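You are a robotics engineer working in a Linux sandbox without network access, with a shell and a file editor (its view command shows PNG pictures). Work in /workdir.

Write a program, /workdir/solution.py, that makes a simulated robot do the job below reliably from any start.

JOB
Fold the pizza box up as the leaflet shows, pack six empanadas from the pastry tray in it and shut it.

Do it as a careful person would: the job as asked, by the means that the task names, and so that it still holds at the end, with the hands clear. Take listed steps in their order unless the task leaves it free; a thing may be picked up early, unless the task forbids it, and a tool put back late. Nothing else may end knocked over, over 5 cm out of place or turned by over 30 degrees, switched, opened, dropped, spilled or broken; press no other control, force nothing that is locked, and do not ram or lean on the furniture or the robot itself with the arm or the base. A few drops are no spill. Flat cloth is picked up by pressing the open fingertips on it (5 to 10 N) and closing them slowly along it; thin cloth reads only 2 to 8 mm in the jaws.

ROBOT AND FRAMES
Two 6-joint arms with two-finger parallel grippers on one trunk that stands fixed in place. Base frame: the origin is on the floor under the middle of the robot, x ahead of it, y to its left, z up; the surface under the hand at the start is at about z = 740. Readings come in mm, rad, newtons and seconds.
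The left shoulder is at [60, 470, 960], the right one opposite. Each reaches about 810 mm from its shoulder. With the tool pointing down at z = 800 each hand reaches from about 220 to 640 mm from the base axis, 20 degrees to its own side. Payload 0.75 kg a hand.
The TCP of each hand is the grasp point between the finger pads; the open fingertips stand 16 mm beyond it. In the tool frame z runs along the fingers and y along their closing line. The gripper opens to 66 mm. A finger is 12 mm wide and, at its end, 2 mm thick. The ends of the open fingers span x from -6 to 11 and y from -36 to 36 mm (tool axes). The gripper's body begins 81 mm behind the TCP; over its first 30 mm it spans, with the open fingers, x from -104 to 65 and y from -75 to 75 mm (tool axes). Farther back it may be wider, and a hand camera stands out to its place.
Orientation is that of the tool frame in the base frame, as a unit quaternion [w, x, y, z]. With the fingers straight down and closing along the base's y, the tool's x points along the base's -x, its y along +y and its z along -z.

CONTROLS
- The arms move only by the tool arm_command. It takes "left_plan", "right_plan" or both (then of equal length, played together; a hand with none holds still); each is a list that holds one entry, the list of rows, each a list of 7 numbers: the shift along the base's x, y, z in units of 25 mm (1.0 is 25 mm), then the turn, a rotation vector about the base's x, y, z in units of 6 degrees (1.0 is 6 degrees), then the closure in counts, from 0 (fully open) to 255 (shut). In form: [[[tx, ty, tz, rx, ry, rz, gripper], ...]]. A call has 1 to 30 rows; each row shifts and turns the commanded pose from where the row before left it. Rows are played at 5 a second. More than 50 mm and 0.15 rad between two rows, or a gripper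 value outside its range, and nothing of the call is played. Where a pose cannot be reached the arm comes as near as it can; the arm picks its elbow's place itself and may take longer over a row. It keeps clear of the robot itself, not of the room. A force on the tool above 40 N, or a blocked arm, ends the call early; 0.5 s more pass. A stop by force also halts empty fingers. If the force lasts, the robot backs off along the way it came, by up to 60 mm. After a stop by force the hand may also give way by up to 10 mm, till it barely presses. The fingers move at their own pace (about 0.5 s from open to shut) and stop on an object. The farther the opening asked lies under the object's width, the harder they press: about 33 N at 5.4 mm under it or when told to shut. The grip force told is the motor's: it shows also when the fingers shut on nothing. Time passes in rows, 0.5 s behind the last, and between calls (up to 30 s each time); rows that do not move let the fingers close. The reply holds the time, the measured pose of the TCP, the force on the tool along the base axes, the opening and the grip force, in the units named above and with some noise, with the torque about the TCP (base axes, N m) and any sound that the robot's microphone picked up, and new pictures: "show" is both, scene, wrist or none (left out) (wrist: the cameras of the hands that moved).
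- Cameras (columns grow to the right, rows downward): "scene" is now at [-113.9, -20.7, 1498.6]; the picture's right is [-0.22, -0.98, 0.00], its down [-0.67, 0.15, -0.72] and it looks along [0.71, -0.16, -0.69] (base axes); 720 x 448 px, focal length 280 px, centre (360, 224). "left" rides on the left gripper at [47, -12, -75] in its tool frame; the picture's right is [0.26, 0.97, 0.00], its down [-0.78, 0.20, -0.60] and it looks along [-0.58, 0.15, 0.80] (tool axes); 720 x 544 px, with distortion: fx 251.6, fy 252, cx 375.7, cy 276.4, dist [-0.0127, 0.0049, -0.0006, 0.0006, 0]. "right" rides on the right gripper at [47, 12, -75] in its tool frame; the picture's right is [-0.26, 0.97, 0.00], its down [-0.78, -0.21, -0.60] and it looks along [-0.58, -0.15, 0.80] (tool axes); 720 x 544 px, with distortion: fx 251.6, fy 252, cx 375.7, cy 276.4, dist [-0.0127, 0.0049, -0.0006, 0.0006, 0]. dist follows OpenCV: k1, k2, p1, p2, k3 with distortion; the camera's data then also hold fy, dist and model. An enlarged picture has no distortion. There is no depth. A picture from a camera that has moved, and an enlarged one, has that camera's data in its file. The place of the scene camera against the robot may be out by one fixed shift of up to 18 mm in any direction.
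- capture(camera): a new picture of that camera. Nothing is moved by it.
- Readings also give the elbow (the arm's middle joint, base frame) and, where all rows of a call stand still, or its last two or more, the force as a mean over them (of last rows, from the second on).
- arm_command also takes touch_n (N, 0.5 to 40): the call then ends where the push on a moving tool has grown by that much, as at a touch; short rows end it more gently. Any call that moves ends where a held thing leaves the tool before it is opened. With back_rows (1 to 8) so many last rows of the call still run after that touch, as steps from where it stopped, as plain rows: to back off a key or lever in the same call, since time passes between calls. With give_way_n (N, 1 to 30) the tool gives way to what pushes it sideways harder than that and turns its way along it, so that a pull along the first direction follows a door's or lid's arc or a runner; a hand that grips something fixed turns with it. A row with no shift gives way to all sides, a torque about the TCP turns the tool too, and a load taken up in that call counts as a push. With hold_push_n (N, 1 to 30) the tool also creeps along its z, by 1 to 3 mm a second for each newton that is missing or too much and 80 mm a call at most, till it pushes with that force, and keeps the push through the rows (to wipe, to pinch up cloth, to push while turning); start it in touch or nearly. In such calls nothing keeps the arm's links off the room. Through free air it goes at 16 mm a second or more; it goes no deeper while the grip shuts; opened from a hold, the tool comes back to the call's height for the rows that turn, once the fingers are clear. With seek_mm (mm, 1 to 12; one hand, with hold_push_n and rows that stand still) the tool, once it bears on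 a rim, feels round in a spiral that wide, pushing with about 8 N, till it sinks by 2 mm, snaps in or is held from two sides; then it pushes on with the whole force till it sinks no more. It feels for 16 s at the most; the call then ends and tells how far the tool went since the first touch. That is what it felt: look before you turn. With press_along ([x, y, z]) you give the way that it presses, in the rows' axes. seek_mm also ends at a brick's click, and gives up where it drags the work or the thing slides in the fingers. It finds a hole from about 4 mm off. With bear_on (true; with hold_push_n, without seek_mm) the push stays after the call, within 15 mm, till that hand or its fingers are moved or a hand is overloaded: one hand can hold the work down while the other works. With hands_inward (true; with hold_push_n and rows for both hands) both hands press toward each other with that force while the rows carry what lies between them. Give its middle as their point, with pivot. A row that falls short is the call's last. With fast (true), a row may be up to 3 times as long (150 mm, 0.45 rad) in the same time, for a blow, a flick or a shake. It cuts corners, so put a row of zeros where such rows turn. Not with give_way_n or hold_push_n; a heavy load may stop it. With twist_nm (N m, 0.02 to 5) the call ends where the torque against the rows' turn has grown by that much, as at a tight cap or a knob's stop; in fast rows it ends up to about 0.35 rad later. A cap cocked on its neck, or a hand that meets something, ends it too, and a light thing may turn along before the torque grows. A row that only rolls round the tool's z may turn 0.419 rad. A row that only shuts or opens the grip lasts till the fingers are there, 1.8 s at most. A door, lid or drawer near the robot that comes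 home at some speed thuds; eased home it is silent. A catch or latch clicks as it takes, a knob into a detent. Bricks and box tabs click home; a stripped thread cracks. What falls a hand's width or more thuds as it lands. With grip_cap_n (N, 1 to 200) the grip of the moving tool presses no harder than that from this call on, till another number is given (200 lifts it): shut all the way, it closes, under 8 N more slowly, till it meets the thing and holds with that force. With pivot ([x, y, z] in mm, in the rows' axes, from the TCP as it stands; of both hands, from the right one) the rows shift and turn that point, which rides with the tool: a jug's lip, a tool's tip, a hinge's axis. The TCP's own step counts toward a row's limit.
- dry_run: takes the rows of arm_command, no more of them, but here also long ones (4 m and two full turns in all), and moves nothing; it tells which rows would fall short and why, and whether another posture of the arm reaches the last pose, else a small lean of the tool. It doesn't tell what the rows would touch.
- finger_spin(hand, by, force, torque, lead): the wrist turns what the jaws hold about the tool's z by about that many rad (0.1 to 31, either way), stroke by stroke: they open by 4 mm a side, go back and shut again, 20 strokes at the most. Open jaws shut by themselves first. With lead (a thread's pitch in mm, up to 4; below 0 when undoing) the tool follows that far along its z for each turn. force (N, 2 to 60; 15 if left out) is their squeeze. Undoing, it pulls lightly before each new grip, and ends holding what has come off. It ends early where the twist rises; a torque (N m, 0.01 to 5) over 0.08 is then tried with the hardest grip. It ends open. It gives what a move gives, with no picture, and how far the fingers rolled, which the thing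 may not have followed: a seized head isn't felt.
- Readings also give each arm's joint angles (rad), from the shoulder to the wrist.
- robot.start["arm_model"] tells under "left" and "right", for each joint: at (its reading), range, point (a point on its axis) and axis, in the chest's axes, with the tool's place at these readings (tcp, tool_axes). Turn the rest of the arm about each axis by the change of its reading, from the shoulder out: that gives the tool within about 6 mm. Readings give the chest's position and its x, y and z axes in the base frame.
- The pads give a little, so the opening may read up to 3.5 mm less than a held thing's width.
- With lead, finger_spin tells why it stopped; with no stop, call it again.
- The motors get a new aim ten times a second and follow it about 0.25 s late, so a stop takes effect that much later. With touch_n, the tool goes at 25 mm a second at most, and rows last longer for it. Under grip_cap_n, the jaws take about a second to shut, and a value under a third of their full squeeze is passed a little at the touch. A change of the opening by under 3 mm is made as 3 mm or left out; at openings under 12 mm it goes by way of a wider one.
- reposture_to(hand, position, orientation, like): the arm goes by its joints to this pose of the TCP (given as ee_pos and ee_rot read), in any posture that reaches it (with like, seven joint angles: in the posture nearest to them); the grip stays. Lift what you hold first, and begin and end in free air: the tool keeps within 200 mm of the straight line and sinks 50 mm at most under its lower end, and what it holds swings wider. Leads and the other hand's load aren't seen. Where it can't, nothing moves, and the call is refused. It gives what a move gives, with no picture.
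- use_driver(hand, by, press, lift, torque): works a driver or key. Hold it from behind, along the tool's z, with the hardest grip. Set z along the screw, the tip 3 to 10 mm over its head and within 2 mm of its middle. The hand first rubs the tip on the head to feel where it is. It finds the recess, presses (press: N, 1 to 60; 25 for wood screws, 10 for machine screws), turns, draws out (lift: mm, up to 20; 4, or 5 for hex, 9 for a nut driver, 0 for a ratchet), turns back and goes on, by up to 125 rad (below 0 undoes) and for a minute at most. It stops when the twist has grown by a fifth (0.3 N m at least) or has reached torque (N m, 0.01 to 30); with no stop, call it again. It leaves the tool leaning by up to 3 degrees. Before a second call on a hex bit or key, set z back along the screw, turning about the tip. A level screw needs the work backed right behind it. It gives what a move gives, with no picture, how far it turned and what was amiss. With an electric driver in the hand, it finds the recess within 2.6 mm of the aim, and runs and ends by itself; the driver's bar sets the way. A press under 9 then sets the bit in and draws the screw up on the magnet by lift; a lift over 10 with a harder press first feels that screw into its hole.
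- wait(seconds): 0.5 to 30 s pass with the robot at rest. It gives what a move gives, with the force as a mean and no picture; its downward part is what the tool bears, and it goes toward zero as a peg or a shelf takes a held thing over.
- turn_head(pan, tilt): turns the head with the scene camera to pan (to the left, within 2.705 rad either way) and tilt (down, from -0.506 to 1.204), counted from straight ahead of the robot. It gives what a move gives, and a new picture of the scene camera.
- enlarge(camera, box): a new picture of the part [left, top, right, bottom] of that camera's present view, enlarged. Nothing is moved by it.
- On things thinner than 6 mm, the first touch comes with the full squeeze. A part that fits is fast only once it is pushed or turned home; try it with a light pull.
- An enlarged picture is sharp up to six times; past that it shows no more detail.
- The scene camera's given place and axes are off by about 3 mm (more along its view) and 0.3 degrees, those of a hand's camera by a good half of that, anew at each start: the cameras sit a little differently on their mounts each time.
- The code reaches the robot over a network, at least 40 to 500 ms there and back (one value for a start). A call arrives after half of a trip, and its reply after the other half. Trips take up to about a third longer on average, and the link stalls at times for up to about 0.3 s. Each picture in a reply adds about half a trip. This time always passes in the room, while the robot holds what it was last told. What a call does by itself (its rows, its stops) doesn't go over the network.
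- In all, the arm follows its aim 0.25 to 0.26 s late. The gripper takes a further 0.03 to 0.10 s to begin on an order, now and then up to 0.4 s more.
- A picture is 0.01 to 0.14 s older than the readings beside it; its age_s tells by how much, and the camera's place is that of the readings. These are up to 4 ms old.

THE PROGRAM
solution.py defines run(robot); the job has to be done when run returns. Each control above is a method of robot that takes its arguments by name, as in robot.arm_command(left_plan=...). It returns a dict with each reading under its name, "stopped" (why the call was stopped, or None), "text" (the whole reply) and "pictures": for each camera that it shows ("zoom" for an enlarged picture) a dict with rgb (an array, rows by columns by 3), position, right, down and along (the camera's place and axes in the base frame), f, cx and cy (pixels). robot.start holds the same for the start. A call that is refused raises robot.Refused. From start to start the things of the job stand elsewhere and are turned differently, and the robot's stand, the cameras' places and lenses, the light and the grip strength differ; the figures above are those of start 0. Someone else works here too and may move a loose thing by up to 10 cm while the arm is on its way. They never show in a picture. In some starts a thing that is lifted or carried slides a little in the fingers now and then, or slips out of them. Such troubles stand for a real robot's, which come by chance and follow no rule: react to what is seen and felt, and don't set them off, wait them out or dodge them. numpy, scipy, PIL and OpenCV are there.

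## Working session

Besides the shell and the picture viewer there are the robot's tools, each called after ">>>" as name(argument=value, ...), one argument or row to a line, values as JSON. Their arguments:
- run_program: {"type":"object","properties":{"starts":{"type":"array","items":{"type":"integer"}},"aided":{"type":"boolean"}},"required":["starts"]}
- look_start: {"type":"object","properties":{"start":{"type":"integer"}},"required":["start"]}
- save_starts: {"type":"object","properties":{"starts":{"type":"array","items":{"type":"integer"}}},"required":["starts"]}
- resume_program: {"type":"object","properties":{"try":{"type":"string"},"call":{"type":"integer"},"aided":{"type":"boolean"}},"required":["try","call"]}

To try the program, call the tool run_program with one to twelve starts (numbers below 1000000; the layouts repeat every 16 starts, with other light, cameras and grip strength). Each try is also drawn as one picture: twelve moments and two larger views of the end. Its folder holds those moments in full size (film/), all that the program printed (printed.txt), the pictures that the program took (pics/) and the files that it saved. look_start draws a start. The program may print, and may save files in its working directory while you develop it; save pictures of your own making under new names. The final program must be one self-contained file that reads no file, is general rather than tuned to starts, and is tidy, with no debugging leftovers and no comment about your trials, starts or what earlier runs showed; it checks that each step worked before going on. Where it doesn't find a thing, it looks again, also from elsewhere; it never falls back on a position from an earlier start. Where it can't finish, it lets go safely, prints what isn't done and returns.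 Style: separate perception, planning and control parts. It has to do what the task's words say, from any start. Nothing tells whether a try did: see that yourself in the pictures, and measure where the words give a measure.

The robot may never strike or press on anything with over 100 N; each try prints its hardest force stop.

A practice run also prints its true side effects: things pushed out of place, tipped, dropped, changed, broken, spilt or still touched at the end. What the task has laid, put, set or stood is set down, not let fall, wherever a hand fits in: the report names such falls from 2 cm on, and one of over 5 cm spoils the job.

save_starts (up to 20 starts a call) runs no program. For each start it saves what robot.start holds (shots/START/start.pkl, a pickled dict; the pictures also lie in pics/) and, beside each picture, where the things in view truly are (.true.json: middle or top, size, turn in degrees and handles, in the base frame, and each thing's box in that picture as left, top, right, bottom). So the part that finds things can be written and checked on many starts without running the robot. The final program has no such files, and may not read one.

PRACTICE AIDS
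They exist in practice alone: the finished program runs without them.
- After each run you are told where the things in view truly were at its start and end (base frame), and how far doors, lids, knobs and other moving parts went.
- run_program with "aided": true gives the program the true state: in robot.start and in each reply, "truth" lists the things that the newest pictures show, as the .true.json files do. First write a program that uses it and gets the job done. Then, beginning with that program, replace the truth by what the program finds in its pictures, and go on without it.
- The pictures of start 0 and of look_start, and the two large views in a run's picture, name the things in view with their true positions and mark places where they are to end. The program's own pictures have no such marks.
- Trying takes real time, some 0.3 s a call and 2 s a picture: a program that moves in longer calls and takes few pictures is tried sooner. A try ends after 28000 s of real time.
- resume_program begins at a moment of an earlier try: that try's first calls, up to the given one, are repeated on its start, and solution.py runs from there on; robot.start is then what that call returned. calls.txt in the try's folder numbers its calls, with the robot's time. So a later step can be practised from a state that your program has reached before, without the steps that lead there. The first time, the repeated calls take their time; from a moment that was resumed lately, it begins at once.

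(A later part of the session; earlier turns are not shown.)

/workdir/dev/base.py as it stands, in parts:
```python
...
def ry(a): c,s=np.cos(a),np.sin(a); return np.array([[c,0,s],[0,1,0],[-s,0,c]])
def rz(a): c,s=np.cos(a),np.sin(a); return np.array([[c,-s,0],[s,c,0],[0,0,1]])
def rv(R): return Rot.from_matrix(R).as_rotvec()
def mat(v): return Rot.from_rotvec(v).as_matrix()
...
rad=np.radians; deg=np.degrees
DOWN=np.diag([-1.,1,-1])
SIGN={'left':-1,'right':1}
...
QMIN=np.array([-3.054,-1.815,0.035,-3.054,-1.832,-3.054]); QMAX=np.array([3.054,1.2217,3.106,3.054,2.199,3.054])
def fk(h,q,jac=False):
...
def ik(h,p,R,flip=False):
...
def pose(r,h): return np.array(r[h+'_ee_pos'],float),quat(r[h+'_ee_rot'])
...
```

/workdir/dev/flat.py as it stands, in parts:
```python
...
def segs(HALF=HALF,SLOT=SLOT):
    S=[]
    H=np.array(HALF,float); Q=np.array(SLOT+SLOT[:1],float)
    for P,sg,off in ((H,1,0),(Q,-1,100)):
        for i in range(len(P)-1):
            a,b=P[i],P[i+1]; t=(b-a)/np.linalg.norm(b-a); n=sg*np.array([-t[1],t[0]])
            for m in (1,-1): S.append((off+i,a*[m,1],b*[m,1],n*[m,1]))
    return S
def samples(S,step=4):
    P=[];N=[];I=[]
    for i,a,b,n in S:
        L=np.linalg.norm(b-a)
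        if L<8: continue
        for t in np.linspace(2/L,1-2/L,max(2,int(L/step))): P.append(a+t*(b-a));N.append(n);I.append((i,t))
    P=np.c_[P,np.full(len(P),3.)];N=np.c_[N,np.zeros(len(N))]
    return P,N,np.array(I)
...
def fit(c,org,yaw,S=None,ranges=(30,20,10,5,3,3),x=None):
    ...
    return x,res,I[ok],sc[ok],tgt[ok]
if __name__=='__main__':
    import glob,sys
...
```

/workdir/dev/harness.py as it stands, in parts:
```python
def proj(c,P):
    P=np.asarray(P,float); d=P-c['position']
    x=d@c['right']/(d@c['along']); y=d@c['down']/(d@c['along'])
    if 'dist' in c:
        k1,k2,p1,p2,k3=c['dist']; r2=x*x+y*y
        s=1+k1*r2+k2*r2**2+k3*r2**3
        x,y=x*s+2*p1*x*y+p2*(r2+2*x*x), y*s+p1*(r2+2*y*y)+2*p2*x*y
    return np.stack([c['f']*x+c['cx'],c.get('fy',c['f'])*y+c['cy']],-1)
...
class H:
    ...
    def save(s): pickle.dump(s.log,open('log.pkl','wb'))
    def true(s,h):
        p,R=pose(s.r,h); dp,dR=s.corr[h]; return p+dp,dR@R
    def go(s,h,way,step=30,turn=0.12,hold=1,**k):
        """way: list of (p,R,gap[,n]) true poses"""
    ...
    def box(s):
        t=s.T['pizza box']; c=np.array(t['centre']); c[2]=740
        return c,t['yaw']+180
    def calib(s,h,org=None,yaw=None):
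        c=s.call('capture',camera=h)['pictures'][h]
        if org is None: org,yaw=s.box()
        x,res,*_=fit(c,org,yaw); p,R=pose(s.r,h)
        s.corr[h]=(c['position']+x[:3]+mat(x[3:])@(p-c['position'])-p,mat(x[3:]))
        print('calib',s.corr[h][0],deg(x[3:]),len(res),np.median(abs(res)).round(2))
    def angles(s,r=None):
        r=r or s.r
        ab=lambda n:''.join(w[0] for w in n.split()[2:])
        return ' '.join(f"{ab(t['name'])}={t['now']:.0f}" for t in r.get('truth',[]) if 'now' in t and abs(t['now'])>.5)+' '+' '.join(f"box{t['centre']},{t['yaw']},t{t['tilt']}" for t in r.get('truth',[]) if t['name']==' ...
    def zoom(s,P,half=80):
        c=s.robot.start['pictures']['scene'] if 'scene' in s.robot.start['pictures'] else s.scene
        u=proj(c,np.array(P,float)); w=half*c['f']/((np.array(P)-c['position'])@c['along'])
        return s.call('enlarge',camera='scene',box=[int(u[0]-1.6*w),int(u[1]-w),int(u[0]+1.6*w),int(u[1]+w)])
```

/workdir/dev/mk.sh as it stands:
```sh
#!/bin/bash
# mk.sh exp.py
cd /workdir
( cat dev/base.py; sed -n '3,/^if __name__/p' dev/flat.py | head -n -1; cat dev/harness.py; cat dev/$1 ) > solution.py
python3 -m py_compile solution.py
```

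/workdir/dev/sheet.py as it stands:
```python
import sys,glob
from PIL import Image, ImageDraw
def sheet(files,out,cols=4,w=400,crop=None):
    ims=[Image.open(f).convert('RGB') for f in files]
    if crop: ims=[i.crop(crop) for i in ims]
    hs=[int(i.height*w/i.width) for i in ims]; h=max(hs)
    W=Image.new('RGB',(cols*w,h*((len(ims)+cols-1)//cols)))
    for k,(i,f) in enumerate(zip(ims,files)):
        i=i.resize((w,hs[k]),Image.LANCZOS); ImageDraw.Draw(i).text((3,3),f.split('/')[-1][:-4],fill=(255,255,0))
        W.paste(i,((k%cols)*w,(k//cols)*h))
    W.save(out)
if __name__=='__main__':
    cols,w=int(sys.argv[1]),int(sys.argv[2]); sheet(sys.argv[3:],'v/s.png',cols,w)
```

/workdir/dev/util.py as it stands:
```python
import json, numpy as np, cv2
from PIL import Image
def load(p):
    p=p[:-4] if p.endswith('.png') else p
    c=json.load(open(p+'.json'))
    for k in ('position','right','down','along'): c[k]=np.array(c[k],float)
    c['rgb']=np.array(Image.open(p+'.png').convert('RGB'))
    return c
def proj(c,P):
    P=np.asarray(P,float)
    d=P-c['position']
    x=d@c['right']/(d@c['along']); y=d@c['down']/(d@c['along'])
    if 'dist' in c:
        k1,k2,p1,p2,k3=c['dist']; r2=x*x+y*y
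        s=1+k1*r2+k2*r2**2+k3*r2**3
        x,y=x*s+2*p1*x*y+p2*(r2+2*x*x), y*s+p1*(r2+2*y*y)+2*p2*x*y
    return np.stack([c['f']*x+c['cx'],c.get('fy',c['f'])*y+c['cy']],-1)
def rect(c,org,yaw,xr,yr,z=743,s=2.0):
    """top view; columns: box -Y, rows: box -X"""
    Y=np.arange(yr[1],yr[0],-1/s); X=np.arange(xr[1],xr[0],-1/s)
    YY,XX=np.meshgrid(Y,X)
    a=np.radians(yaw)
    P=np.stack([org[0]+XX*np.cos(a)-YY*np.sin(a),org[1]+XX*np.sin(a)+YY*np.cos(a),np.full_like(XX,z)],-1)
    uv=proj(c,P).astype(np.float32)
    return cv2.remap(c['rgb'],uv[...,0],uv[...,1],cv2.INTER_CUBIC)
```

View /workdir/v/s.png

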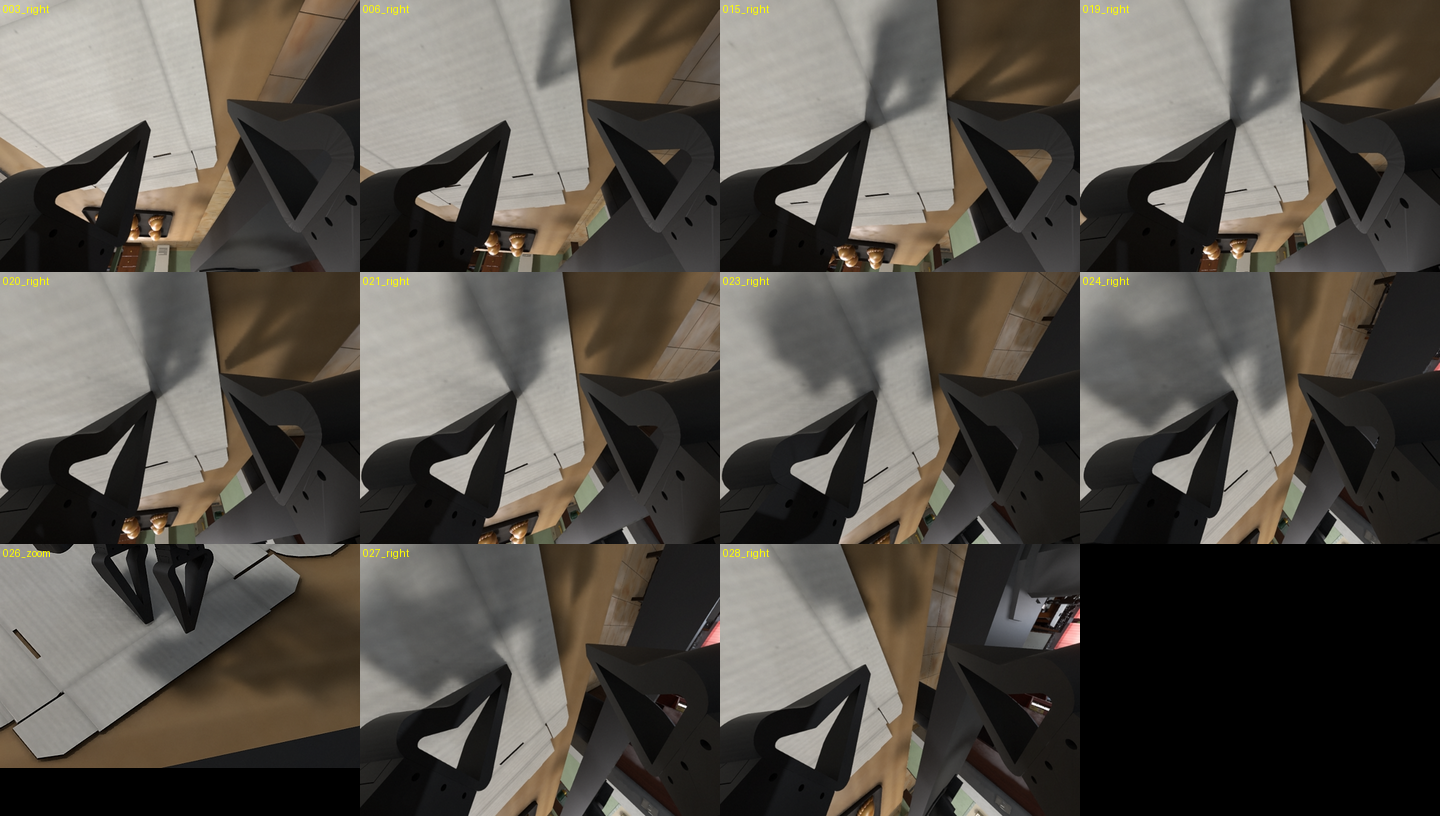

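```bash
cd /workdir; cat >> dev/harness.py <<'E'
import builtins
_out=open('out.txt','w')
def print(*a,**k): builtins.print(*a,**k,file=_out,flush=True)
E
cat > dev/show.sh <<'E'
#!/bin/bash
# show.sh cols width [skip]
cd /workdir; d=$(ls -d runs/* | tail -1); cat $d/out.txt; tail -5 $d/printed.txt; python3 dev/sheet.py ${1:-4} ${2:-360} $(ls $d/pics/*.png | grep -v /000_ | tail -n +${3:-1})
E
chmod +x dev/show.sh
cat > dev/e2.py <<'E'
def run(robot):
    S=H(robot); h='right'
    org,yaw=np.array([444.9,-273,740]),21.24; B=rz(rad(yaw)); W=lambda x,y,z:org+B@[x,y,z]
    def tool(A,roll,gap):
        R=B@ry(rad(roll))@rz(rad(90))@DOWN   # tool y = -X(box)
        return W(*A)+R@[0,gap/2,-16],R,gap
    def rep(n):
        p,R=S.true(h); g=S.r['right_finger_gap']
        a=B.T@(p+R@[0,-g/2,16]-org); b=B.T@(p+R@[0,g/2,16]-org)
        print(n,'A',a,'B',b,'gap',g,S.r['right_finger_force'],'F',B.T@S.r['right_force'],S.angles())
    S.go(h,[tool((-113,0,80),-3,66)]); S.calib(h,org,yaw); rep('hover')
    S.go(h,[tool((-113,0,30),-5,66)]); S.calib(h,org,yaw); rep('hover')
    for z in (5,-4):
        S.go(h,[tool((-114,0,z),-5,66)],hold=3); rep(f'z{z}')
    for g in (62,58):
        S.go(h,[tool((-114,0,-4),-5,g)],hold=3,grip_cap_n=10,show='wrist'); rep(f'g{g}')
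    for roll in (0,5,12,20,30):
        S.go(h,[tool((-114,0,-4),roll,56)],hold=2,turn=0.03,show='wrist'); rep(f'roll{roll}')
    S.zoom(W(-150,0,20),100)
    S.go(h,[tool((-114,0,-4),30,66)],hold=3,show='wrist'); rep('open')
    S.go(h,[tool((-113,0,80),30,66)],hold=3,show='wrist'); rep('up')
    S.save()
E
dev/mk.sh e2.py
```

```text
(no output)
```

>>> run_program(
  starts=[0],
  aided=true,
)

```text
start 0: the program ran to its end; ended at 25 s after 16 calls; force stops 0; side effects: none; picture: runs/005_start0/film.png
truly, at the start (base frame, mm): pizza box middle [445.0, -273.0, 741.0], turned -159.0 degrees; empanada middle [450.0, 221.0, 758.0], turned -95.0 degrees; pizza box inside top [445.0, -274.0, 743.0], turned -159.0 degrees; empanada middle [360.0, 110.0, 758.0], turned -96.0 degrees; empanada middle [443.0, 105.0, 758.0], turned -90.0 degrees; empanada middle [367.0, 226.0, 758.0], turned -89.0 degrees; empanada middle [526.0, 100.0, 758.0], turned -97.0 degrees; empanada middle [533.0, 216.0, 758.0], turned -91.0 degrees; pastry tray middle [447.0, 163.0, 746.0], turned -93.0 degrees; pizza box right front ear middle [254.0, -200.0, 741.0], turned to 0.0 degrees (shut 90.0, open 0.0); pizza box inner wall middle [375.0, -95.0, 741.0], turned to 0.0 degrees (shut 90.0, open 0.0); pizza box wall top middle [385.0, -120.0, 741.0], turned to -0.0 degrees (shut 90.0, open 0.0); pizza box front wall middle [395.0, -146.0, 741.0], turned to -0.0 degrees (shut 90.0, open 0.0); pizza box right side middle [304.0, -328.0, 741.0], turned to 0.0 degrees (shut 90.0, open 0.0); pizza box left front ear middle [535.0, -90.0, 741.0], turned to 0.0 degrees (shut 90.0, open 0.0)
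truly, at the end (base frame, mm): pizza box middle [447.0, -271.0, 742.0], turned -159.0 degrees; empanada middle [450.0, 221.0, 758.0], turned -95.0 degrees; pizza box inside top [448.0, -273.0, 743.0], turned -159.0 degrees; empanada middle [360.0, 110.0, 758.0], turned -96.0 degrees; empanada middle [443.0, 105.0, 758.0], turned -90.0 degrees; empanada middle [367.0, 226.0, 758.0], turned -89.0 degrees; empanada middle [526.0, 100.0, 758.0], turned -97.0 degrees; empanada middle [533.0, 216.0, 758.0], turned -91.0 degrees; pizza box right side middle [306.0, -326.0, 742.0], turned to 0.6 degrees (shut 90.0, open 0.0); pizza box right front ear middle [257.0, -197.0, 742.0], turned to 0.0 degrees (shut 90.0, open 0.0); pizza box right back ear middle [356.0, -452.0, 742.0], turned to 0.0 degrees (shut 90.0, open 0.0); pizza box front wall middle [398.0, -144.0, 742.0], turned to 0.0 degrees (shut 90.0, open 0.0); pizza box back wall middle [497.0, -398.0, 741.0], turned to -0.0 degrees (shut 90.0, open 0.0); pizza box wall top middle [388.0, -118.0, 742.0], turned to 0.0 degrees (shut 90.0, open 0.0); pastry tray middle [447.0, 163.0, 746.0], turned -93.0 degrees; pizza box inner wall middle [378.0, -92.0, 742.0], turned to 0.0 degrees (shut 90.0, open 0.0)
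truly, parts that move: pizza box right front ear turns from 90 (shut) to 0 (open) degrees: 0 at the start, 0 to 0 on the way, 0 at the end; pizza box inner wall turns from 90 (shut) to 0 (open) degrees: 0 at the start, 0 to 0 on the way, 0 at the end; pizza box wall top turns from 90 (shut) to 0 (open) degrees: -0 at the start, -0 to -0 on the way, 0 at the end; pizza box front wall turns from 90 (shut) to 0 (open) degrees: -0 at the start, -0 to -0 on the way, 0 at the end; pizza box right side turns from 90 (shut) to 0 (open) degrees: 0 at the start, 0 to 0.6 on the way, 0.6 at the end; pizza box left front ear turns from 90 (shut) to 0 (open) degrees: 0 at the start, 0 to 0 on the way, 0 at the end; pizza box right back ear turns from 90 (shut) to 0 (open) degrees: 0 at the start, 0 to 0 on the way, 0 at the end; pizza box back wall turns from 90 (shut) to 0 (open) degrees: -0 at the start, -0 to -0 on the way, -0 at the end
```

```bash
cd /workdir; dev/show.sh 4 360 3
```

```text
calib [-0.9  -5.44 -0.52] [-0.4   2.91  0.51] 189 0.22
hover A [-117.04   -5.22   86.44] B [-182.93   -5.74   87.72] gap 65.9 0.1 F [1.78 0.17 2.5 ]  box[445.0, -273.0, 741.0],-159.0,t0
calib [ 0.25 -6.38 -1.02] [-0.9   2.75  0.29] 178 0.27
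hover A [-112.13   -3.72   36.8 ] B [-177.89   -3.65   32.63] gap 65.9 0.0 F [1.72 0.3  2.9 ]  box[445.0, -273.0, 741.0],-159.0,t0
z5 A [-113.16   -2.4    13.39] B [-178.92   -2.      9.05] gap 65.9 0.1 F [ 1.73 -0.24  1.7 ]  box[445.0, -273.0, 741.0],-159.0,t0
z-4 A [-113.87   -1.92    4.59] B [-179.63   -1.71    0.25] gap 65.9 0.0 F [ 0.99 -1.03  3.7 ]  box[445.0, -273.0, 741.0],-159.0,t0
g62 A [-117.74   -1.99    3.83] B [-179.74   -1.9     0.19] gap 62.1 1.2 F [-3.95 -1.04 10.8 ]  box[445.0, -273.0, 741.0],-159.0,t0
g58 A [-120.76   -2.47    3.02] B [-179.58   -2.13   -0.01] gap 58.9 3.8 F [-10.51  -0.53  17.1 ]  box[445.0, -273.0, 741.0],-159.0,t0
roll0 A [-118.2    -1.16    2.5 ] B [-174.08   -1.24    3.87] gap 55.9 0.2 F [-3.56 -0.33  1.2 ] rs=1 box[448.0, -271.0, 741.0],-159.0,t0
roll5 A [-118.      0.34    1.98] B [-173.55    0.14    8.18] gap 55.9 0.3 F [-4.03 -0.15  1.  ] rs=1 box[448.0, -271.0, 741.0],-159.0,t0
roll12 A [-117.88   -0.13    1.58] B [-172.28   -0.36   14.45] gap 55.9 0.1 F [-4.4  -0.01  1.7 ] rs=1 box[448.0, -271.0, 741.0],-159.0,t0
roll20 A [-118.42   -0.93    1.82] B [-170.49   -0.94   22.14] gap 55.9 0.1 F [-4.27  0.05  0.7 ] rs=1 box[448.0, -271.0, 741.0],-159.0,t0
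roll30 A [-119.02    0.12    0.67] B [-166.74   -0.18   29.78] gap 55.9 0.0 F [-4.02 -0.69  1.5 ] rs=1 box[448.0, -271.0, 741.0],-159.0,t0
open A [-115.77   -0.37   -2.11] B [-171.9    -0.65   32.42] gap 65.9 0.0 F [3.58 0.65 0.3 ] rs=1 box[447.0, -271.0, 741.0],-159.0,t0
up A [-122.18    0.06   74.11] B [-177.04   -0.15  110.62] gap 65.9 0.0 F [-0.04 -0.09 -2.8 ] rs=1 box[447.0, -271.0, 742.0],-159.0,t0
```

View /workdir/v/s.png

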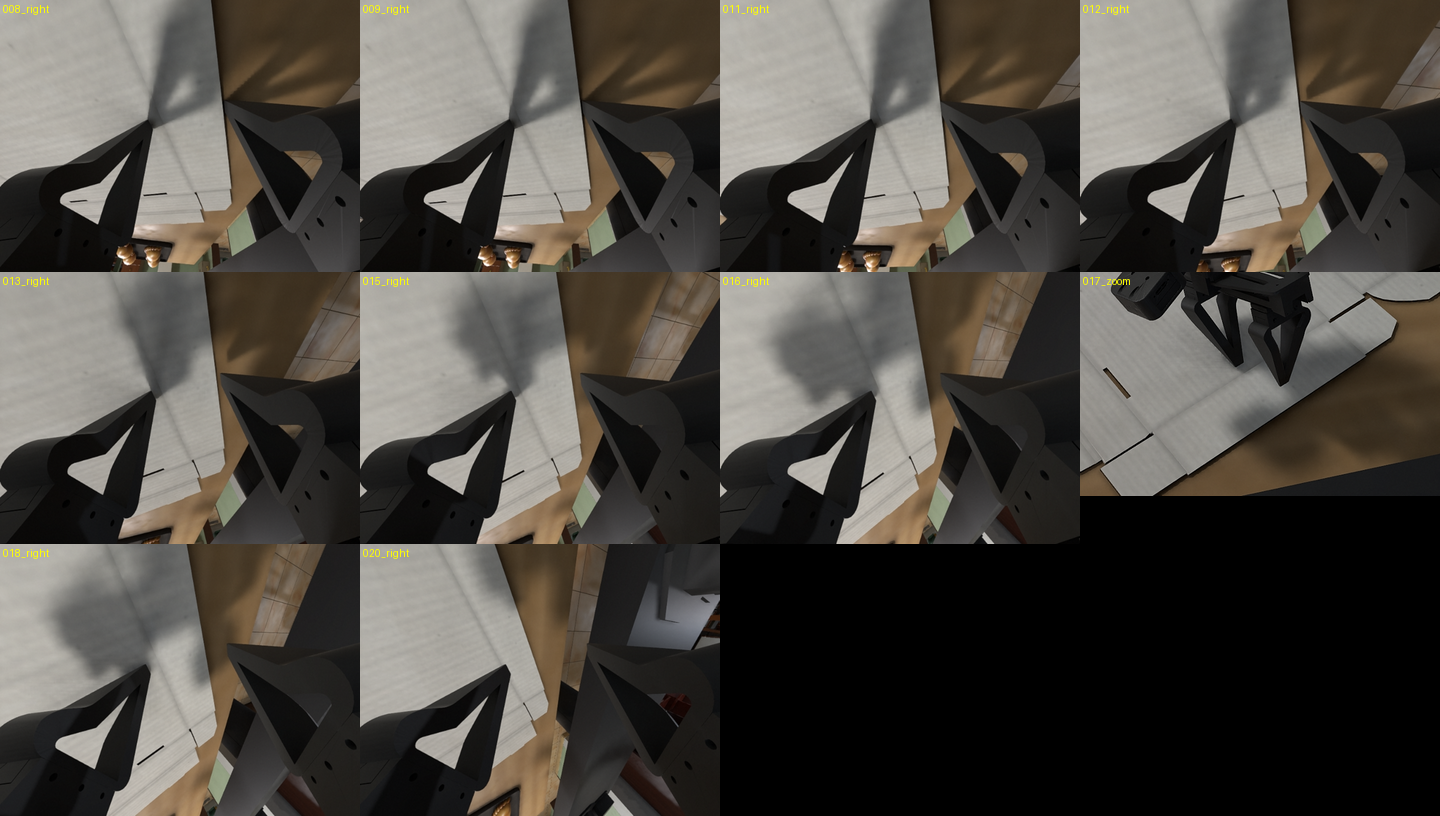

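```bash
cd /workdir; cat > dev/e3.py <<'E'
def run(robot):
    S=H(robot); org,yaw=S.box(); B=rz(rad(yaw)); rng=np.random.default_rng(int(org[0]))
    data=[]
    def travel(h,q1):
        q0=ik(h,*S.cmd[h]); n=int(np.ceil(max(abs(q1-q0).max()/0.07,1)))
        while True:
            way=[fk(h,q0+(q1-q0)*(i+1)/n) for i in range(n)]; pp=[S.cmd[h]]+way
            if all(np.linalg.norm(a[0]-b[0])<45 and np.linalg.norm(rv(a[1]@b[1].T))<.14 for a,b in zip(pp,pp[1:])): break
            n+=1
        if min(p[2] for p,R in way)<795: return False
        S.go(h,[(p,R,66,1) for p,R in way],hold=1,show='wrist'); return True
    S.go('left',[(np.array([330,330,1000.]),DOWN,66)])
    for h,N in (('right',45),('left',30)):
        if h=='left': travel('right',ik('right',np.array([250,-600,1000.]),DOWN))
        n=0
        while n<N:
            if h=='right': p=org+B@[rng.uniform(-190,170),rng.uniform(-250,230),rng.uniform(70,170)]
            else: p=org+B@[rng.uniform(-170,120),rng.uniform(100,450),rng.uniform(80,190)]
            t=rad(rng.uniform(0,45)); a=rng.uniform(0,2*np.pi)
            R=mat(t*np.array([np.cos(a),np.sin(a),0]))@rz(rng.uniform(-np.pi,np.pi))@DOWN
            q=ik(h,p,R)
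            if q is None or (q<QMIN+.15).any() or (q>QMAX-.15).any() or q[4]<.3 or abs(q[3])>1.6: continue
            if abs(q[5]-ik(h,*S.cmd[h])[5])>1.6: continue
            w=p-200*R[:,2]
            if min(p[0],w[0])<260 or max(p[0],w[0])>580: continue
            m=1 if h=='right' else -1
            c=dict(position=p+R@[47,12*m,-75],right=R@[-.26*m,.97,0],down=R@[-.78,-.21*m,-.6],along=R@[-.58,-.15*m,.8],f=251.,cx=375,cy=276)
            P=samples(segs(),10)[0]@B.T+org; u=proj(c,P); vis=((P-c['position'])@c['along']>0)&(u[:,0]>0)&(u[:,0]<720)&(u[:,1]>0)&(u[:,1]<230)
            if vis.sum()<60 or np.ptp(u[vis,0])<300: continue
            if not travel(h,q): continue
            n+=1; c=S.r['pictures'][h]; x,res,I,sc,tg=fit(c,org,yaw)
            data.append(dict(h=h,cmd=S.cmd[h],r={a:b for a,b in S.r.items() if a!='pictures'},c={a:b for a,b in c.items() if a!='rgb'},x=x,res=res,I=I,tg=tg,org=org,yaw=yaw))
    pickle.dump(data,open('data.pkl','wb'))
E
sed -i 's/^HALF=.*/HALF=[(0,214.5),(55,214.5),(57,217.4),(86,217.4),(88,214.3),(121.7,214.3),(124.4,167.5),(124.4,161),(128.7,161),(128.7,111.6),(130.5,108),(130.5,167.9),(164.2,167.9),(174.1,147.7),(174.1,108),(176,108),(176,-108),(174.1,-108),(174.1,-144.4),(164.2,-163.2),(130.6,-163.2),(130.6,-108),(127.6,-111.6),(127.6,-161),(123,-161),(123,-167),(132,-173),(147,-185.5),(162.3,-210),(162.3,-353),(123,-367.5),(123,-374),(116.5,-374),(105,-415.2),(0,-415.2)]/' dev/flat.py
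dev/mk.sh e3.py
```

```text
(no output)
```

>>> run_program(
  starts=[0,1,7,14],
  aided=true,
)

```text
start 0: the program ran to its end; ended at 312 s after 77 calls; force stops 0; side effects: none; picture: runs/006_start0/film.png
truly, at the start (base frame, mm): pizza box middle [445.0, -273.0, 741.0], turned -159.0 degrees; empanada middle [450.0, 221.0, 758.0], turned -95.0 degrees; pizza box inside top [445.0, -274.0, 743.0], turned -159.0 degrees; empanada middle [360.0, 110.0, 758.0], turned -96.0 degrees; empanada middle [443.0, 105.0, 758.0], turned -90.0 degrees; empanada middle [367.0, 226.0, 758.0], turned -89.0 degrees; empanada middle [526.0, 100.0, 758.0], turned -97.0 degrees; empanada middle [533.0, 216.0, 758.0], turned -91.0 degrees; pastry tray middle [447.0, 163.0, 746.0], turned -93.0 degrees; pizza box right front ear middle [254.0, -200.0, 741.0], turned to 0.0 degrees (shut 90.0, open 0.0); pizza box inner wall middle [375.0, -95.0, 741.0], turned to 0.0 degrees (shut 90.0, open 0.0); pizza box wall top middle [385.0, -120.0, 741.0], turned to -0.0 degrees (shut 90.0, open 0.0); pizza box front wall middle [395.0, -146.0, 741.0], turned to -0.0 degrees (shut 90.0, open 0.0); pizza box right side middle [304.0, -328.0, 741.0], turned to 0.0 degrees (shut 90.0, open 0.0); pizza box left front ear middle [535.0, -90.0, 741.0], turned to 0.0 degrees (shut 90.0, open 0.0)
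truly, at the end (base frame, mm): pizza box middle [445.0, -273.0, 741.0], turned -159.0 degrees; empanada middle [450.0, 221.0, 758.0], turned -95.0 degrees; pizza box inside top [445.0, -274.0, 743.0], turned -159.0 degrees; empanada middle [360.0, 110.0, 758.0], turned -96.0 degrees; empanada middle [416.0, 119.0, 758.0], turned -90.0 degrees; empanada middle [367.0, 226.0, 758.0], turned -89.0 degrees; empanada middle [526.0, 100.0, 758.0], turned -97.0 degrees; empanada middle [533.0, 216.0, 758.0], turned -91.0 degrees; pizza box inner wall middle [375.0, -95.0, 741.0], turned to 0.0 degrees (shut 90.0, open 0.0); pizza box wall top middle [385.0, -120.0, 741.0], turned to -0.0 degrees (shut 90.0, open 0.0); pizza box left front ear middle [535.0, -90.0, 741.0], turned to 0.0 degrees (shut 90.0, open 0.0); pastry tray middle [447.0, 163.0, 746.0], turned -93.0 degrees; pizza box front wall middle [395.0, -146.0, 741.0], turned to -0.0 degrees (shut 90.0, open 0.0); pizza box right front ear middle [254.0, -200.0, 741.0], turned to 0.0 degrees (shut 90.0, open 0.0); pizza box left side middle [586.0, -218.0, 741.0], turned to 0.0 degrees (shut 90.0, open 0.0); pizza box right lid wing middle [412.0, -577.0, 741.0], turned to 0.0 degrees (shut 90.0, open 0.0)
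truly, parts that move: pizza box right front ear turns from 90 (shut) to 0 (open) degrees: 0 at the start, 0 to 0 on the way, 0 at the end; pizza box inner wall turns from 90 (shut) to 0 (open) degrees: 0 at the start, 0 to 0 on the way, 0 at the end; pizza box wall top turns from 90 (shut) to 0 (open) degrees: -0 at the start, -0 to -0 on the way, -0 at the end; pizza box front wall turns from 90 (shut) to 0 (open) degrees: -0 at the start, -0 to -0 on the way, -0 at the end; pizza box right side turns from 90 (shut) to 0 (open) degrees: 0 at the start, 0 to 0 on the way, 0 at the end; pizza box left front ear turns from 90 (shut) to 0 (open) degrees: 0 at the start, 0 to 0 on the way, 0 at the end; pizza box back wall turns from 90 (shut) to 0 (open) degrees: -0 at the start, -0 to -0 on the way, -0 at the end; pizza box left side turns from 90 (shut) to 0 (open) degrees: 0 at the start, 0 to 0 on the way, 0 at the end

start 1: the program ran to its end; ended at 323 s after 77 calls; force stops 0; side effects: none; picture: runs/006_start1/film.png
truly, at the start (base frame, mm): pizza box middle [456.0, -303.0, 741.0], turned -180.0 degrees; empanada middle [372.0, 192.0, 758.0], turned 6.0 degrees; pizza box inside top [456.0, -304.0, 743.0], turned -180.0 degrees; empanada middle [377.0, 109.0, 758.0], turned 2.0 degrees; empanada middle [498.0, 33.0, 758.0], turned 1.0 degrees; empanada middle [488.0, 199.0, 758.0], turned 0.0 degrees; empanada middle [493.0, 116.0, 758.0], turned 7.0 degrees; empanada middle [382.0, 26.0, 758.0], turned 8.0 degrees; pastry tray middle [435.0, 113.0, 746.0], turned 4.0 degrees; pizza box right front ear middle [304.0, -165.0, 741.0], turned to 0.0 degrees (shut 90.0, open 0.0); pizza box wall top middle [455.0, -139.0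, 741.0], turned to -0.0 degrees (shut 90.0, open 0.0); pizza box inner wall middle [455.0, -111.0, 741.0], turned to 0.0 degrees (shut 90.0, open 0.0); pizza box front wall middle [455.0, -166.0, 741.0], turned to -0.0 degrees (shut 90.0, open 0.0); pizza box right side middle [304.0, -303.0, 741.0], turned to 0.0 degrees (shut 90.0, open 0.0); pizza box left front ear middle [606.0, -165.0, 741.0], turned to 0.0 degrees (shut 90.0, open 0.0); pizza box right back ear middle [305.0, -439.0, 741.0], turned to 0.0 degrees (shut 90.0, open 0.0)
truly, at the end (base frame, mm): pizza box middle [456.0, -303.0, 741.0], turned -180.0 degrees; empanada middle [372.0, 192.0, 758.0], turned 6.0 degrees; pizza box inside top [456.0, -304.0, 743.0], turned -180.0 degrees; empanada middle [377.0, 109.0, 758.0], turned 2.0 degrees; empanada middle [498.0, 33.0, 758.0], turned 1.0 degrees; empanada middle [488.0, 199.0, 758.0], turned 0.0 degrees; empanada middle [493.0, 116.0, 758.0], turned 7.0 degrees; empanada middle [382.0, 26.0, 758.0], turned 8.0 degrees; pizza box inner wall middle [455.0, -111.0, 741.0], turned to 0.0 degrees (shut 90.0, open 0.0); pizza box wall top middle [455.0, -139.0, 741.0], turned to -0.0 degrees (shut 90.0, open 0.0); pastry tray middle [435.0, 113.0, 746.0], turned 4.0 degrees; pizza box front wall middle [455.0, -166.0, 741.0], turned to -0.0 degrees (shut 90.0, open 0.0); pizza box right front ear middle [304.0, -165.0, 741.0], turned to 0.0 degrees (shut 90.0, open 0.0); pizza box right lid wing middle [314.0, -574.0, 741.0], turned to 0.0 degrees (shut 90.0, open 0.0); pizza box left front ear middle [606.0, -165.0, 741.0], turned to 0.0 degrees (shut 90.0, open 0.0); pizza box right back ear middle [305.0, -439.0, 741.0], turned to 0.0 degrees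 (shut 90.0, open 0.0)
truly, parts that move: pizza box right front ear turns from 90 (shut) to 0 (open) degrees: 0 at the start, 0 to 0 on the way, 0 at the end; pizza box wall top turns from 90 (shut) to 0 (open) degrees: -0 at the start, -0 to -0 on the way, -0 at the end; pizza box inner wall turns from 90 (shut) to 0 (open) degrees: 0 at the start, 0 to 0 on the way, 0 at the end; pizza box front wall turns from 90 (shut) to 0 (open) degrees: -0 at the start, -0 to -0 on the way, -0 at the end; pizza box right side turns from 90 (shut) to 0 (open) degrees: 0 at the start, 0 to 0 on the way, 0 at the end; pizza box left front ear turns from 90 (shut) to 0 (open) degrees: 0 at the start, 0 to 0 on the way, 0 at the end; pizza box right back ear turns from 90 (shut) to 0 (open) degrees: 0 at the start, 0 to 0 on the way, 0 at the end; pizza box back wall turns from 90 (shut) to 0 (open) degrees: -0 at the start, -0 to -0 on the way, -0 at the end

start 7: the program ran to its end; ended at 323 s after 77 calls; force stops 0; side effects: none; picture: runs/006_start7/film.png
truly, at the start (base frame, mm): pizza box middle [409.0, -211.0, 741.0], turned 172.0 degrees; empanada middle [394.0, 256.0, 758.0], turned -90.0 degrees; pizza box inside top [409.0, -213.0, 743.0], turned 172.0 degrees; empanada middle [481.0, 143.0, 758.0], turned -92.0 degrees; empanada middle [476.0, 259.0, 758.0], turned -86.0 degrees; empanada middle [398.0, 140.0, 758.0], turned -85.0 degrees; empanada middle [315.0, 137.0, 758.0], turned -91.0 degrees; empanada middle [311.0, 253.0, 758.0], turned -84.0 degrees; pizza box right front ear middle [278.0, -55.0, 741.0], turned to 0.0 degrees (shut 90.0, open 0.0); pizza box front wall middle [427.0, -76.0, 741.0], turned to -0.0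 degrees (shut 90.0, open 0.0); pizza box wall top middle [431.0, -48.0, 741.0], turned to -0.0 degrees (shut 90.0, open 0.0); pizza box inner wall middle [434.0, -21.0, 741.0], turned to 0.0 degrees (shut 90.0, open 0.0); pizza box right side middle [259.0, -191.0, 741.0], turned to 0.0 degrees (shut 90.0, open 0.0); pastry tray middle [396.0, 198.0, 746.0], turned -88.0 degrees; pizza box left front ear middle [577.0, -95.0, 741.0], turned to 0.0 degrees (shut 90.0, open 0.0); pizza box left side middle [559.0, -231.0, 741.0], turned to 0.0 degrees (shut 90.0, open 0.0)
truly, at the end (base frame, mm): pizza box middle [409.0, -211.0, 741.0], turned 172.0 degrees; empanada middle [394.0, 256.0, 758.0], turned -90.0 degrees; pizza box inside top [409.0, -213.0, 743.0], turned 172.0 degrees; empanada middle [481.0, 143.0, 758.0], turned -92.0 degrees; empanada middle [398.0, 140.0, 758.0], turned -85.0 degrees; empanada middle [315.0, 137.0, 758.0], turned -91.0 degrees; empanada middle [311.0, 253.0, 758.0], turned -84.0 degrees; pizza box right front ear middle [278.0, -55.0, 741.0], turned to 0.0 degrees (shut 90.0, open 0.0); pizza box wall top middle [431.0, -48.0, 741.0], turned to -0.0 degrees (shut 90.0, open 0.0); pizza box front wall middle [427.0, -76.0, 741.0], turned to -0.0 degrees (shut 90.0, open 0.0); pizza box inner wall middle [434.0, -21.0, 741.0], turned to 0.0 degrees (shut 90.0, open 0.0); pizza box right side middle [259.0, -191.0, 741.0], turned to 0.0 degrees (shut 90.0, open 0.0); pastry tray middle [396.0, 198.0, 746.0], turned -88.0 degrees; pizza box lid flap middle [357.0, -602.0, 741.0], turned to 0.0 degrees (shut 90.0, open 0.0); pizza box left front ear middle [577.0, -95.0, 741.0], turned to 0.0 degrees (shut 90.0, open 0.0); pizza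 box right back ear middle [241.0, -326.0, 741.0], turned to 0.0 degrees (shut 90.0, open 0.0)
truly, parts that move: pizza box right front ear turns from 90 (shut) to 0 (open) degrees: 0 at the start, 0 to 0 on the way, 0 at the end; pizza box front wall turns from 90 (shut) to 0 (open) degrees: -0 at the start, -0 to -0 on the way, -0 at the end; pizza box wall top turns from 90 (shut) to 0 (open) degrees: -0 at the start, -0 to -0 on the way, -0 at the end; pizza box inner wall turns from 90 (shut) to 0 (open) degrees: 0 at the start, 0 to 0 on the way, 0 at the end; pizza box right side turns from 90 (shut) to 0 (open) degrees: 0 at the start, 0 to 0 on the way, 0 at the end; pizza box left front ear turns from 90 (shut) to 0 (open) degrees: 0 at the start, 0 to 0 on the way, 0 at the end; pizza box left side turns from 90 (shut) to 0 (open) degrees: 0 at the start, 0 to 0 on the way, 0 at the end; pizza box left back ear turns from 90 (shut) to 0 (open) degrees: 0 at the start, 0 to 0 on the way, 0 at the end

start 14: the program ran to its end; ended at 307 s after 77 calls; force stops 0; side effects: none; picture: runs/006_start14/film.png
truly, at the start (base frame, mm): pizza box middle [383.0, -276.0, 741.0], turned 173.0 degrees; empanada middle [395.0, 81.0, 758.0], turned -105.0 degrees; pizza box inside top [383.0, -278.0, 743.0], turned 173.0 degrees; empanada middle [255.0, 228.0, 758.0], turned -97.0 degrees; empanada middle [337.0, 211.0, 758.0], turned -103.0 degrees; empanada middle [232.0, 114.0, 758.0], turned -104.0 degrees; empanada middle [314.0, 98.0, 758.0], turned -98.0 degrees; empanada middle [418.0, 195.0, 758.0], turned -99.0 degrees; pastry tray middle [326.0, 154.0, 746.0], turned -101.0 degrees; pizza box front wall middle [399.0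, -141.0, 741.0], turned to -0.0 degrees (shut 90.0, open 0.0); pizza box wall top middle [402.0, -113.0, 741.0], turned to -0.0 degrees (shut 90.0, open 0.0); pizza box right front ear middle [249.0, -122.0, 741.0], turned to 0.0 degrees (shut 90.0, open 0.0); pizza box inner wall middle [406.0, -86.0, 741.0], turned to 0.0 degrees (shut 90.0, open 0.0); pizza box right side middle [233.0, -259.0, 741.0], turned to 0.0 degrees (shut 90.0, open 0.0); pizza box left front ear middle [549.0, -157.0, 741.0], turned to 0.0 degrees (shut 90.0, open 0.0); pizza box left side middle [534.0, -294.0, 741.0], turned to 0.0 degrees (shut 90.0, open 0.0)
truly, at the end (base frame, mm): pizza box middle [383.0, -276.0, 741.0], turned 173.0 degrees; empanada middle [395.0, 81.0, 758.0], turned -105.0 degrees; pizza box inside top [383.0, -278.0, 743.0], turned 173.0 degrees; empanada middle [255.0, 228.0, 758.0], turned -97.0 degrees; empanada middle [337.0, 211.0, 758.0], turned -103.0 degrees; empanada middle [232.0, 114.0, 758.0], turned -104.0 degrees; empanada middle [314.0, 98.0, 758.0], turned -98.0 degrees; empanada middle [418.0, 195.0, 758.0], turned -99.0 degrees; pizza box inner wall middle [406.0, -86.0, 741.0], turned to 0.0 degrees (shut 90.0, open 0.0); pizza box wall top middle [402.0, -113.0, 741.0], turned to -0.0 degrees (shut 90.0, open 0.0); pizza box right front ear middle [249.0, -122.0, 741.0], turned to 0.0 degrees (shut 90.0, open 0.0); pizza box front wall middle [399.0, -141.0, 741.0], turned to -0.0 degrees (shut 90.0, open 0.0); pizza box right side middle [233.0, -259.0, 741.0], turned to 0.0 degrees (shut 90.0, open 0.0); pizza box right lid wing middle [212.0, -529.0, 741.0], turned to 0.0 degrees (shut 90.0, open 0.0); pizza box lid flap middle [338.0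, -668.0, 741.0], turned to 0.0 degrees (shut 90.0, open 0.0); pizza box lid middle [352.0, -542.0, 741.0], turned to 0.0 degrees (shut 90.0, open 0.0)
truly, parts that move: pizza box front wall turns from 90 (shut) to 0 (open) degrees: -0 at the start, -0 to -0 on the way, -0 at the end; pizza box wall top turns from 90 (shut) to 0 (open) degrees: -0 at the start, -0 to -0 on the way, -0 at the end; pizza box right front ear turns from 90 (shut) to 0 (open) degrees: 0 at the start, 0 to 0 on the way, 0 at the end; pizza box inner wall turns from 90 (shut) to 0 (open) degrees: 0 at the start, 0 to 0 on the way, 0 at the end; pizza box right side turns from 90 (shut) to 0 (open) degrees: 0 at the start, 0 to 0 on the way, 0 at the end; pizza box left front ear turns from 90 (shut) to 0 (open) degrees: 0 at the start, 0 to 0 on the way, 0 at the end; pizza box left side turns from 90 (shut) to 0 (open) degrees: 0 at the start, 0 to 0 on the way, 0 at the end; pizza box right back ear turns from 90 (shut) to 0 (open) degrees: 0 at the start, 0 to 0 on the way, 0 at the end
```

```bash
cd /workdir; cat > dev/c2.py <<'E'
from flat import *
import sys
POSE={0:((444.9,-273),21.24),1:((455.4,-302.7),-.02),7:((409,-211.1),-7.78),14:((383.2,-276.4),-6.83)}
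def gravt(h,q):
    p,R,J,P=fk(h,q,True)
    # unit moments of point masses: mid forearm, wrist, hand
    out=[]
    for pt,n in (((P[1]+P[2])/2,2),((P[2]+P[3])/2,3),(P[3],3),(P[3]+R[:,2]*100,6),(P[3]+R[:,2]*100+R[:,0]*50,6)):
        t=np.array([np.dot(J[3:,i],np.cross(pt-P[i],[0,0,-1])) if i<n else 0 for i in range(6)]); out.append(t)
    return np.array(out)
D={}
for s in POSE:
    for d in pickle.load(open(f'runs/006_start{s}/data.pkl','rb')):
        h=d['h']; c=d['c']; x=d['x']
        if np.median(abs(d['res']))>.35 or len(d['res'])<110: continue
        p,R=pose(d['r'],h); pt=c['position']+x[:3]+mat(x[3:])@(p-c['position']); Rt=mat(x[3:])@R
        Rz=rz(rad(POSE[s][1]-d['yaw'])); pt=Rz@(pt-d['org'])+[*POSE[s][0],740]; Rt=Rz@Rt
        q=ik(h,p,R)
        D.setdefault((s,h),[]).append(dict(q=q,e=np.r_[pt-p,rv(Rt@R.T)],qc=ik(h,*d['cmd']),p=p,R=R))
def basis(h,q,which):
    p,R,J,P=fk(h,q,True); G=gravt(h,q); cols={}
    cols['dq']=J*rad(1)
    cols['base']=np.vstack([np.eye(3),np.zeros((3,3))])
    cols['brot']=np.array([np.r_[np.cross(a,p-P[0]),a] for a in np.eye(3)[:2]]).T*rad(1)
    cols['tool']=np.vstack([R,np.zeros((3,3))])
    cols['trot']=np.vstack([np.zeros((3,2)),R[:,:2]])*rad(1)
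    tau=G[0]*.8+G[1]*.6+G[2]*.4+G[3]*.8
    cols['flex']=(J*tau)[:,1:5]*rad(1)/np.array([700,450,60,60])
    cols['back']=(J*np.tanh(tau/5))[:,3:5]*rad(1)
    u=rz(SIGN[h]*q[0]); cols['radial']=np.vstack([u[:,:2],np.zeros((3,2))])
    cols['len']=np.vstack([np.c_[(P[2]-P[1])/306,(P[3]-P[2])/300],np.zeros((3,2))])
    cols['gain']=J*(q-[.4,.3,1.8,0,1.1,0])*rad(1)
    return np.hstack([cols[k] for k in which]),[(k,cols[k].shape[1]) for k in which]
Wt=np.r_[1,1,1,200,200,200.]
if __name__=='__main__':
  for which in sys.argv[1:]:
    which=which.split(','); print(which)
    for (s,h),L in D.items():
        A=np.vstack([basis(h,d['q'],which)[0]*Wt[:,None] for d in L]); y=np.hstack([d['e']*Wt for d in L]); w=np.ones(len(y))
        for it in range(8):
            x=np.linalg.solve(A.T@(A*w[:,None])+np.eye(A.shape[1])*.005,A.T@(w*y)); r=y-A@x
            w=np.repeat(1/(1+(np.linalg.norm(r.reshape(-1,6),axis=1)/3)**2),6)
        r=r.reshape(-1,6); i=0; txt=''
        for k,n in basis(h,L[0]['q'],which)[1]: txt+=f' {k}{np.round(x[i:i+n],1)}'; i+=n
        print(s,h[0],len(L),'mad',np.median(abs(r),0).round(1),txt if len(sys.argv)<3 else '')
E
python3 dev/c2.py dq dq,base dq,flex dq,base,flex dq,base,flex,back,tool,trot dq,base,flex,back,tool,trot,gain,len,brot,radial
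```

```text
['dq']
0 r 41 mad [2.  2.1 1.2 0.7 1.  0.3] 
0 l 26 mad [1.1 1.7 0.7 0.9 0.9 0.6] 
1 r 45 mad [1.  1.1 0.6 0.7 1.  0.6] 
1 l 30 mad [1.3 0.5 0.3 0.2 0.6 0.2] 
7 r 45 mad [1.5 1.3 0.7 0.7 0.6 0.3] 
7 l 28 mad [2.  0.9 0.6 0.3 0.7 0.3] 
14 r 42 mad [1.3 2.  1.8 1.1 0.5 0.4] 
14 l 30 mad [1.5 1.7 1.2 0.6 0.8 0.6] 
['dq', 'base']
0 r 41 mad [1.2 0.8 0.8 0.4 0.7 0.4] 
0 l 26 mad [1.  1.2 0.4 0.5 0.4 0.3] 
1 r 45 mad [1.  0.7 0.8 0.6 0.5 0.3] 
1 l 30 mad [1.3 0.5 0.2 0.3 0.5 0.2] 
7 r 45 mad [1.5 1.1 0.8 0.5 0.4 0.2] 
7 l 28 mad [1.8 0.8 0.5 0.3 0.8 0.3] 
14 r 42 mad [1.  1.6 0.8 1.1 0.6 0.4] 
14 l 30 mad [1.7 1.1 1.  0.3 0.4 0.3] 
['dq', 'flex']
0 r 41 mad [1.6 1.6 1.1 1.1 1.1 0.4] 
0 l 26 mad [0.8 1.5 0.7 0.9 0.7 0.6] 
1 r 45 mad [1.1 1.1 0.5 0.8 1.  0.6] 
1 l 30 mad [1.4 0.5 0.3 0.3 0.6 0.3] 
7 r 45 mad [1.4 1.2 0.7 0.7 0.7 0.3] 
7 l 28 mad [1.8 0.6 0.7 0.3 0.7 0.4] 
14 r 42 mad [1.1 1.7 1.  1.2 0.9 0.7] 
14 l 30 mad [1.6 1.7 1.2 1.  0.8 0.6] 
['dq', 'base', 'flex']
0 r 41 mad [1.1 0.7 0.9 0.5 0.8 0.4] 
0 l 26 mad [1.  1.2 0.3 0.5 0.5 0.4] 
1 r 45 mad [0.6 0.6 0.6 0.5 0.5 0.4] 
1 l 30 mad [1.3 0.4 0.3 0.3 0.6 0.2] 
7 r 45 mad [1.4 1.  0.7 0.6 0.6 0.3] 
7 l 28 mad [1.5 0.5 0.7 0.3 0.7 0.3] 
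14 r 42 mad [0.8 1.3 0.8 1.3 0.7 0.4] 
14 l 30 mad [1.6 1.1 0.8 0.2 0.6 0.3] 
['dq', 'base', 'flex', 'back', 'tool', 'trot']
0 r 41 mad [0.7 0.7 0.8 0.5 0.6 0.3] 
0 l 26 mad [0.5 0.5 0.5 0.4 0.3 0.4] 
1 r 45 mad [0.6 0.5 0.6 0.3 0.5 0.3] 
1 l 30 mad [1.  0.3 0.4 0.2 0.5 0.3] 
7 r 45 mad [0.9 0.5 0.5 0.3 0.6 0.3] 
7 l 28 mad [0.8 0.3 0.6 0.4 0.6 0.3] 
14 r 42 mad [0.9 0.7 0.8 0.6 0.6 0.4] 
14 l 30 mad [0.7 0.2 0.4 0.2 0.3 0.3] 
['dq', 'base', 'flex', 'back', 'tool', 'trot', 'gain', 'len', 'brot', 'radial']
0 r 41 mad [0.6 0.4 0.5 0.3 0.6 0.3] 
0 l 26 mad [0.4 0.3 0.4 0.2 0.2 0.3] 
1 r 45 mad [0.5 0.3 0.4 0.2 0.3 0.3] 
1 l 30 mad [0.6 0.2 0.4 0.2 0.3 0.2] 
7 r 45 mad [0.6 0.5 0.3 0.3 0.5 0.4] 
7 l 28 mad [0.4 0.3 0.4 0.3 0.4 0.2] 
14 r 42 mad [0.8 0.5 0.5 0.2 0.5 0.4] 
14 l 30 mad [0.2 0.2 0.2 0.1 0.2 0.2] 
```

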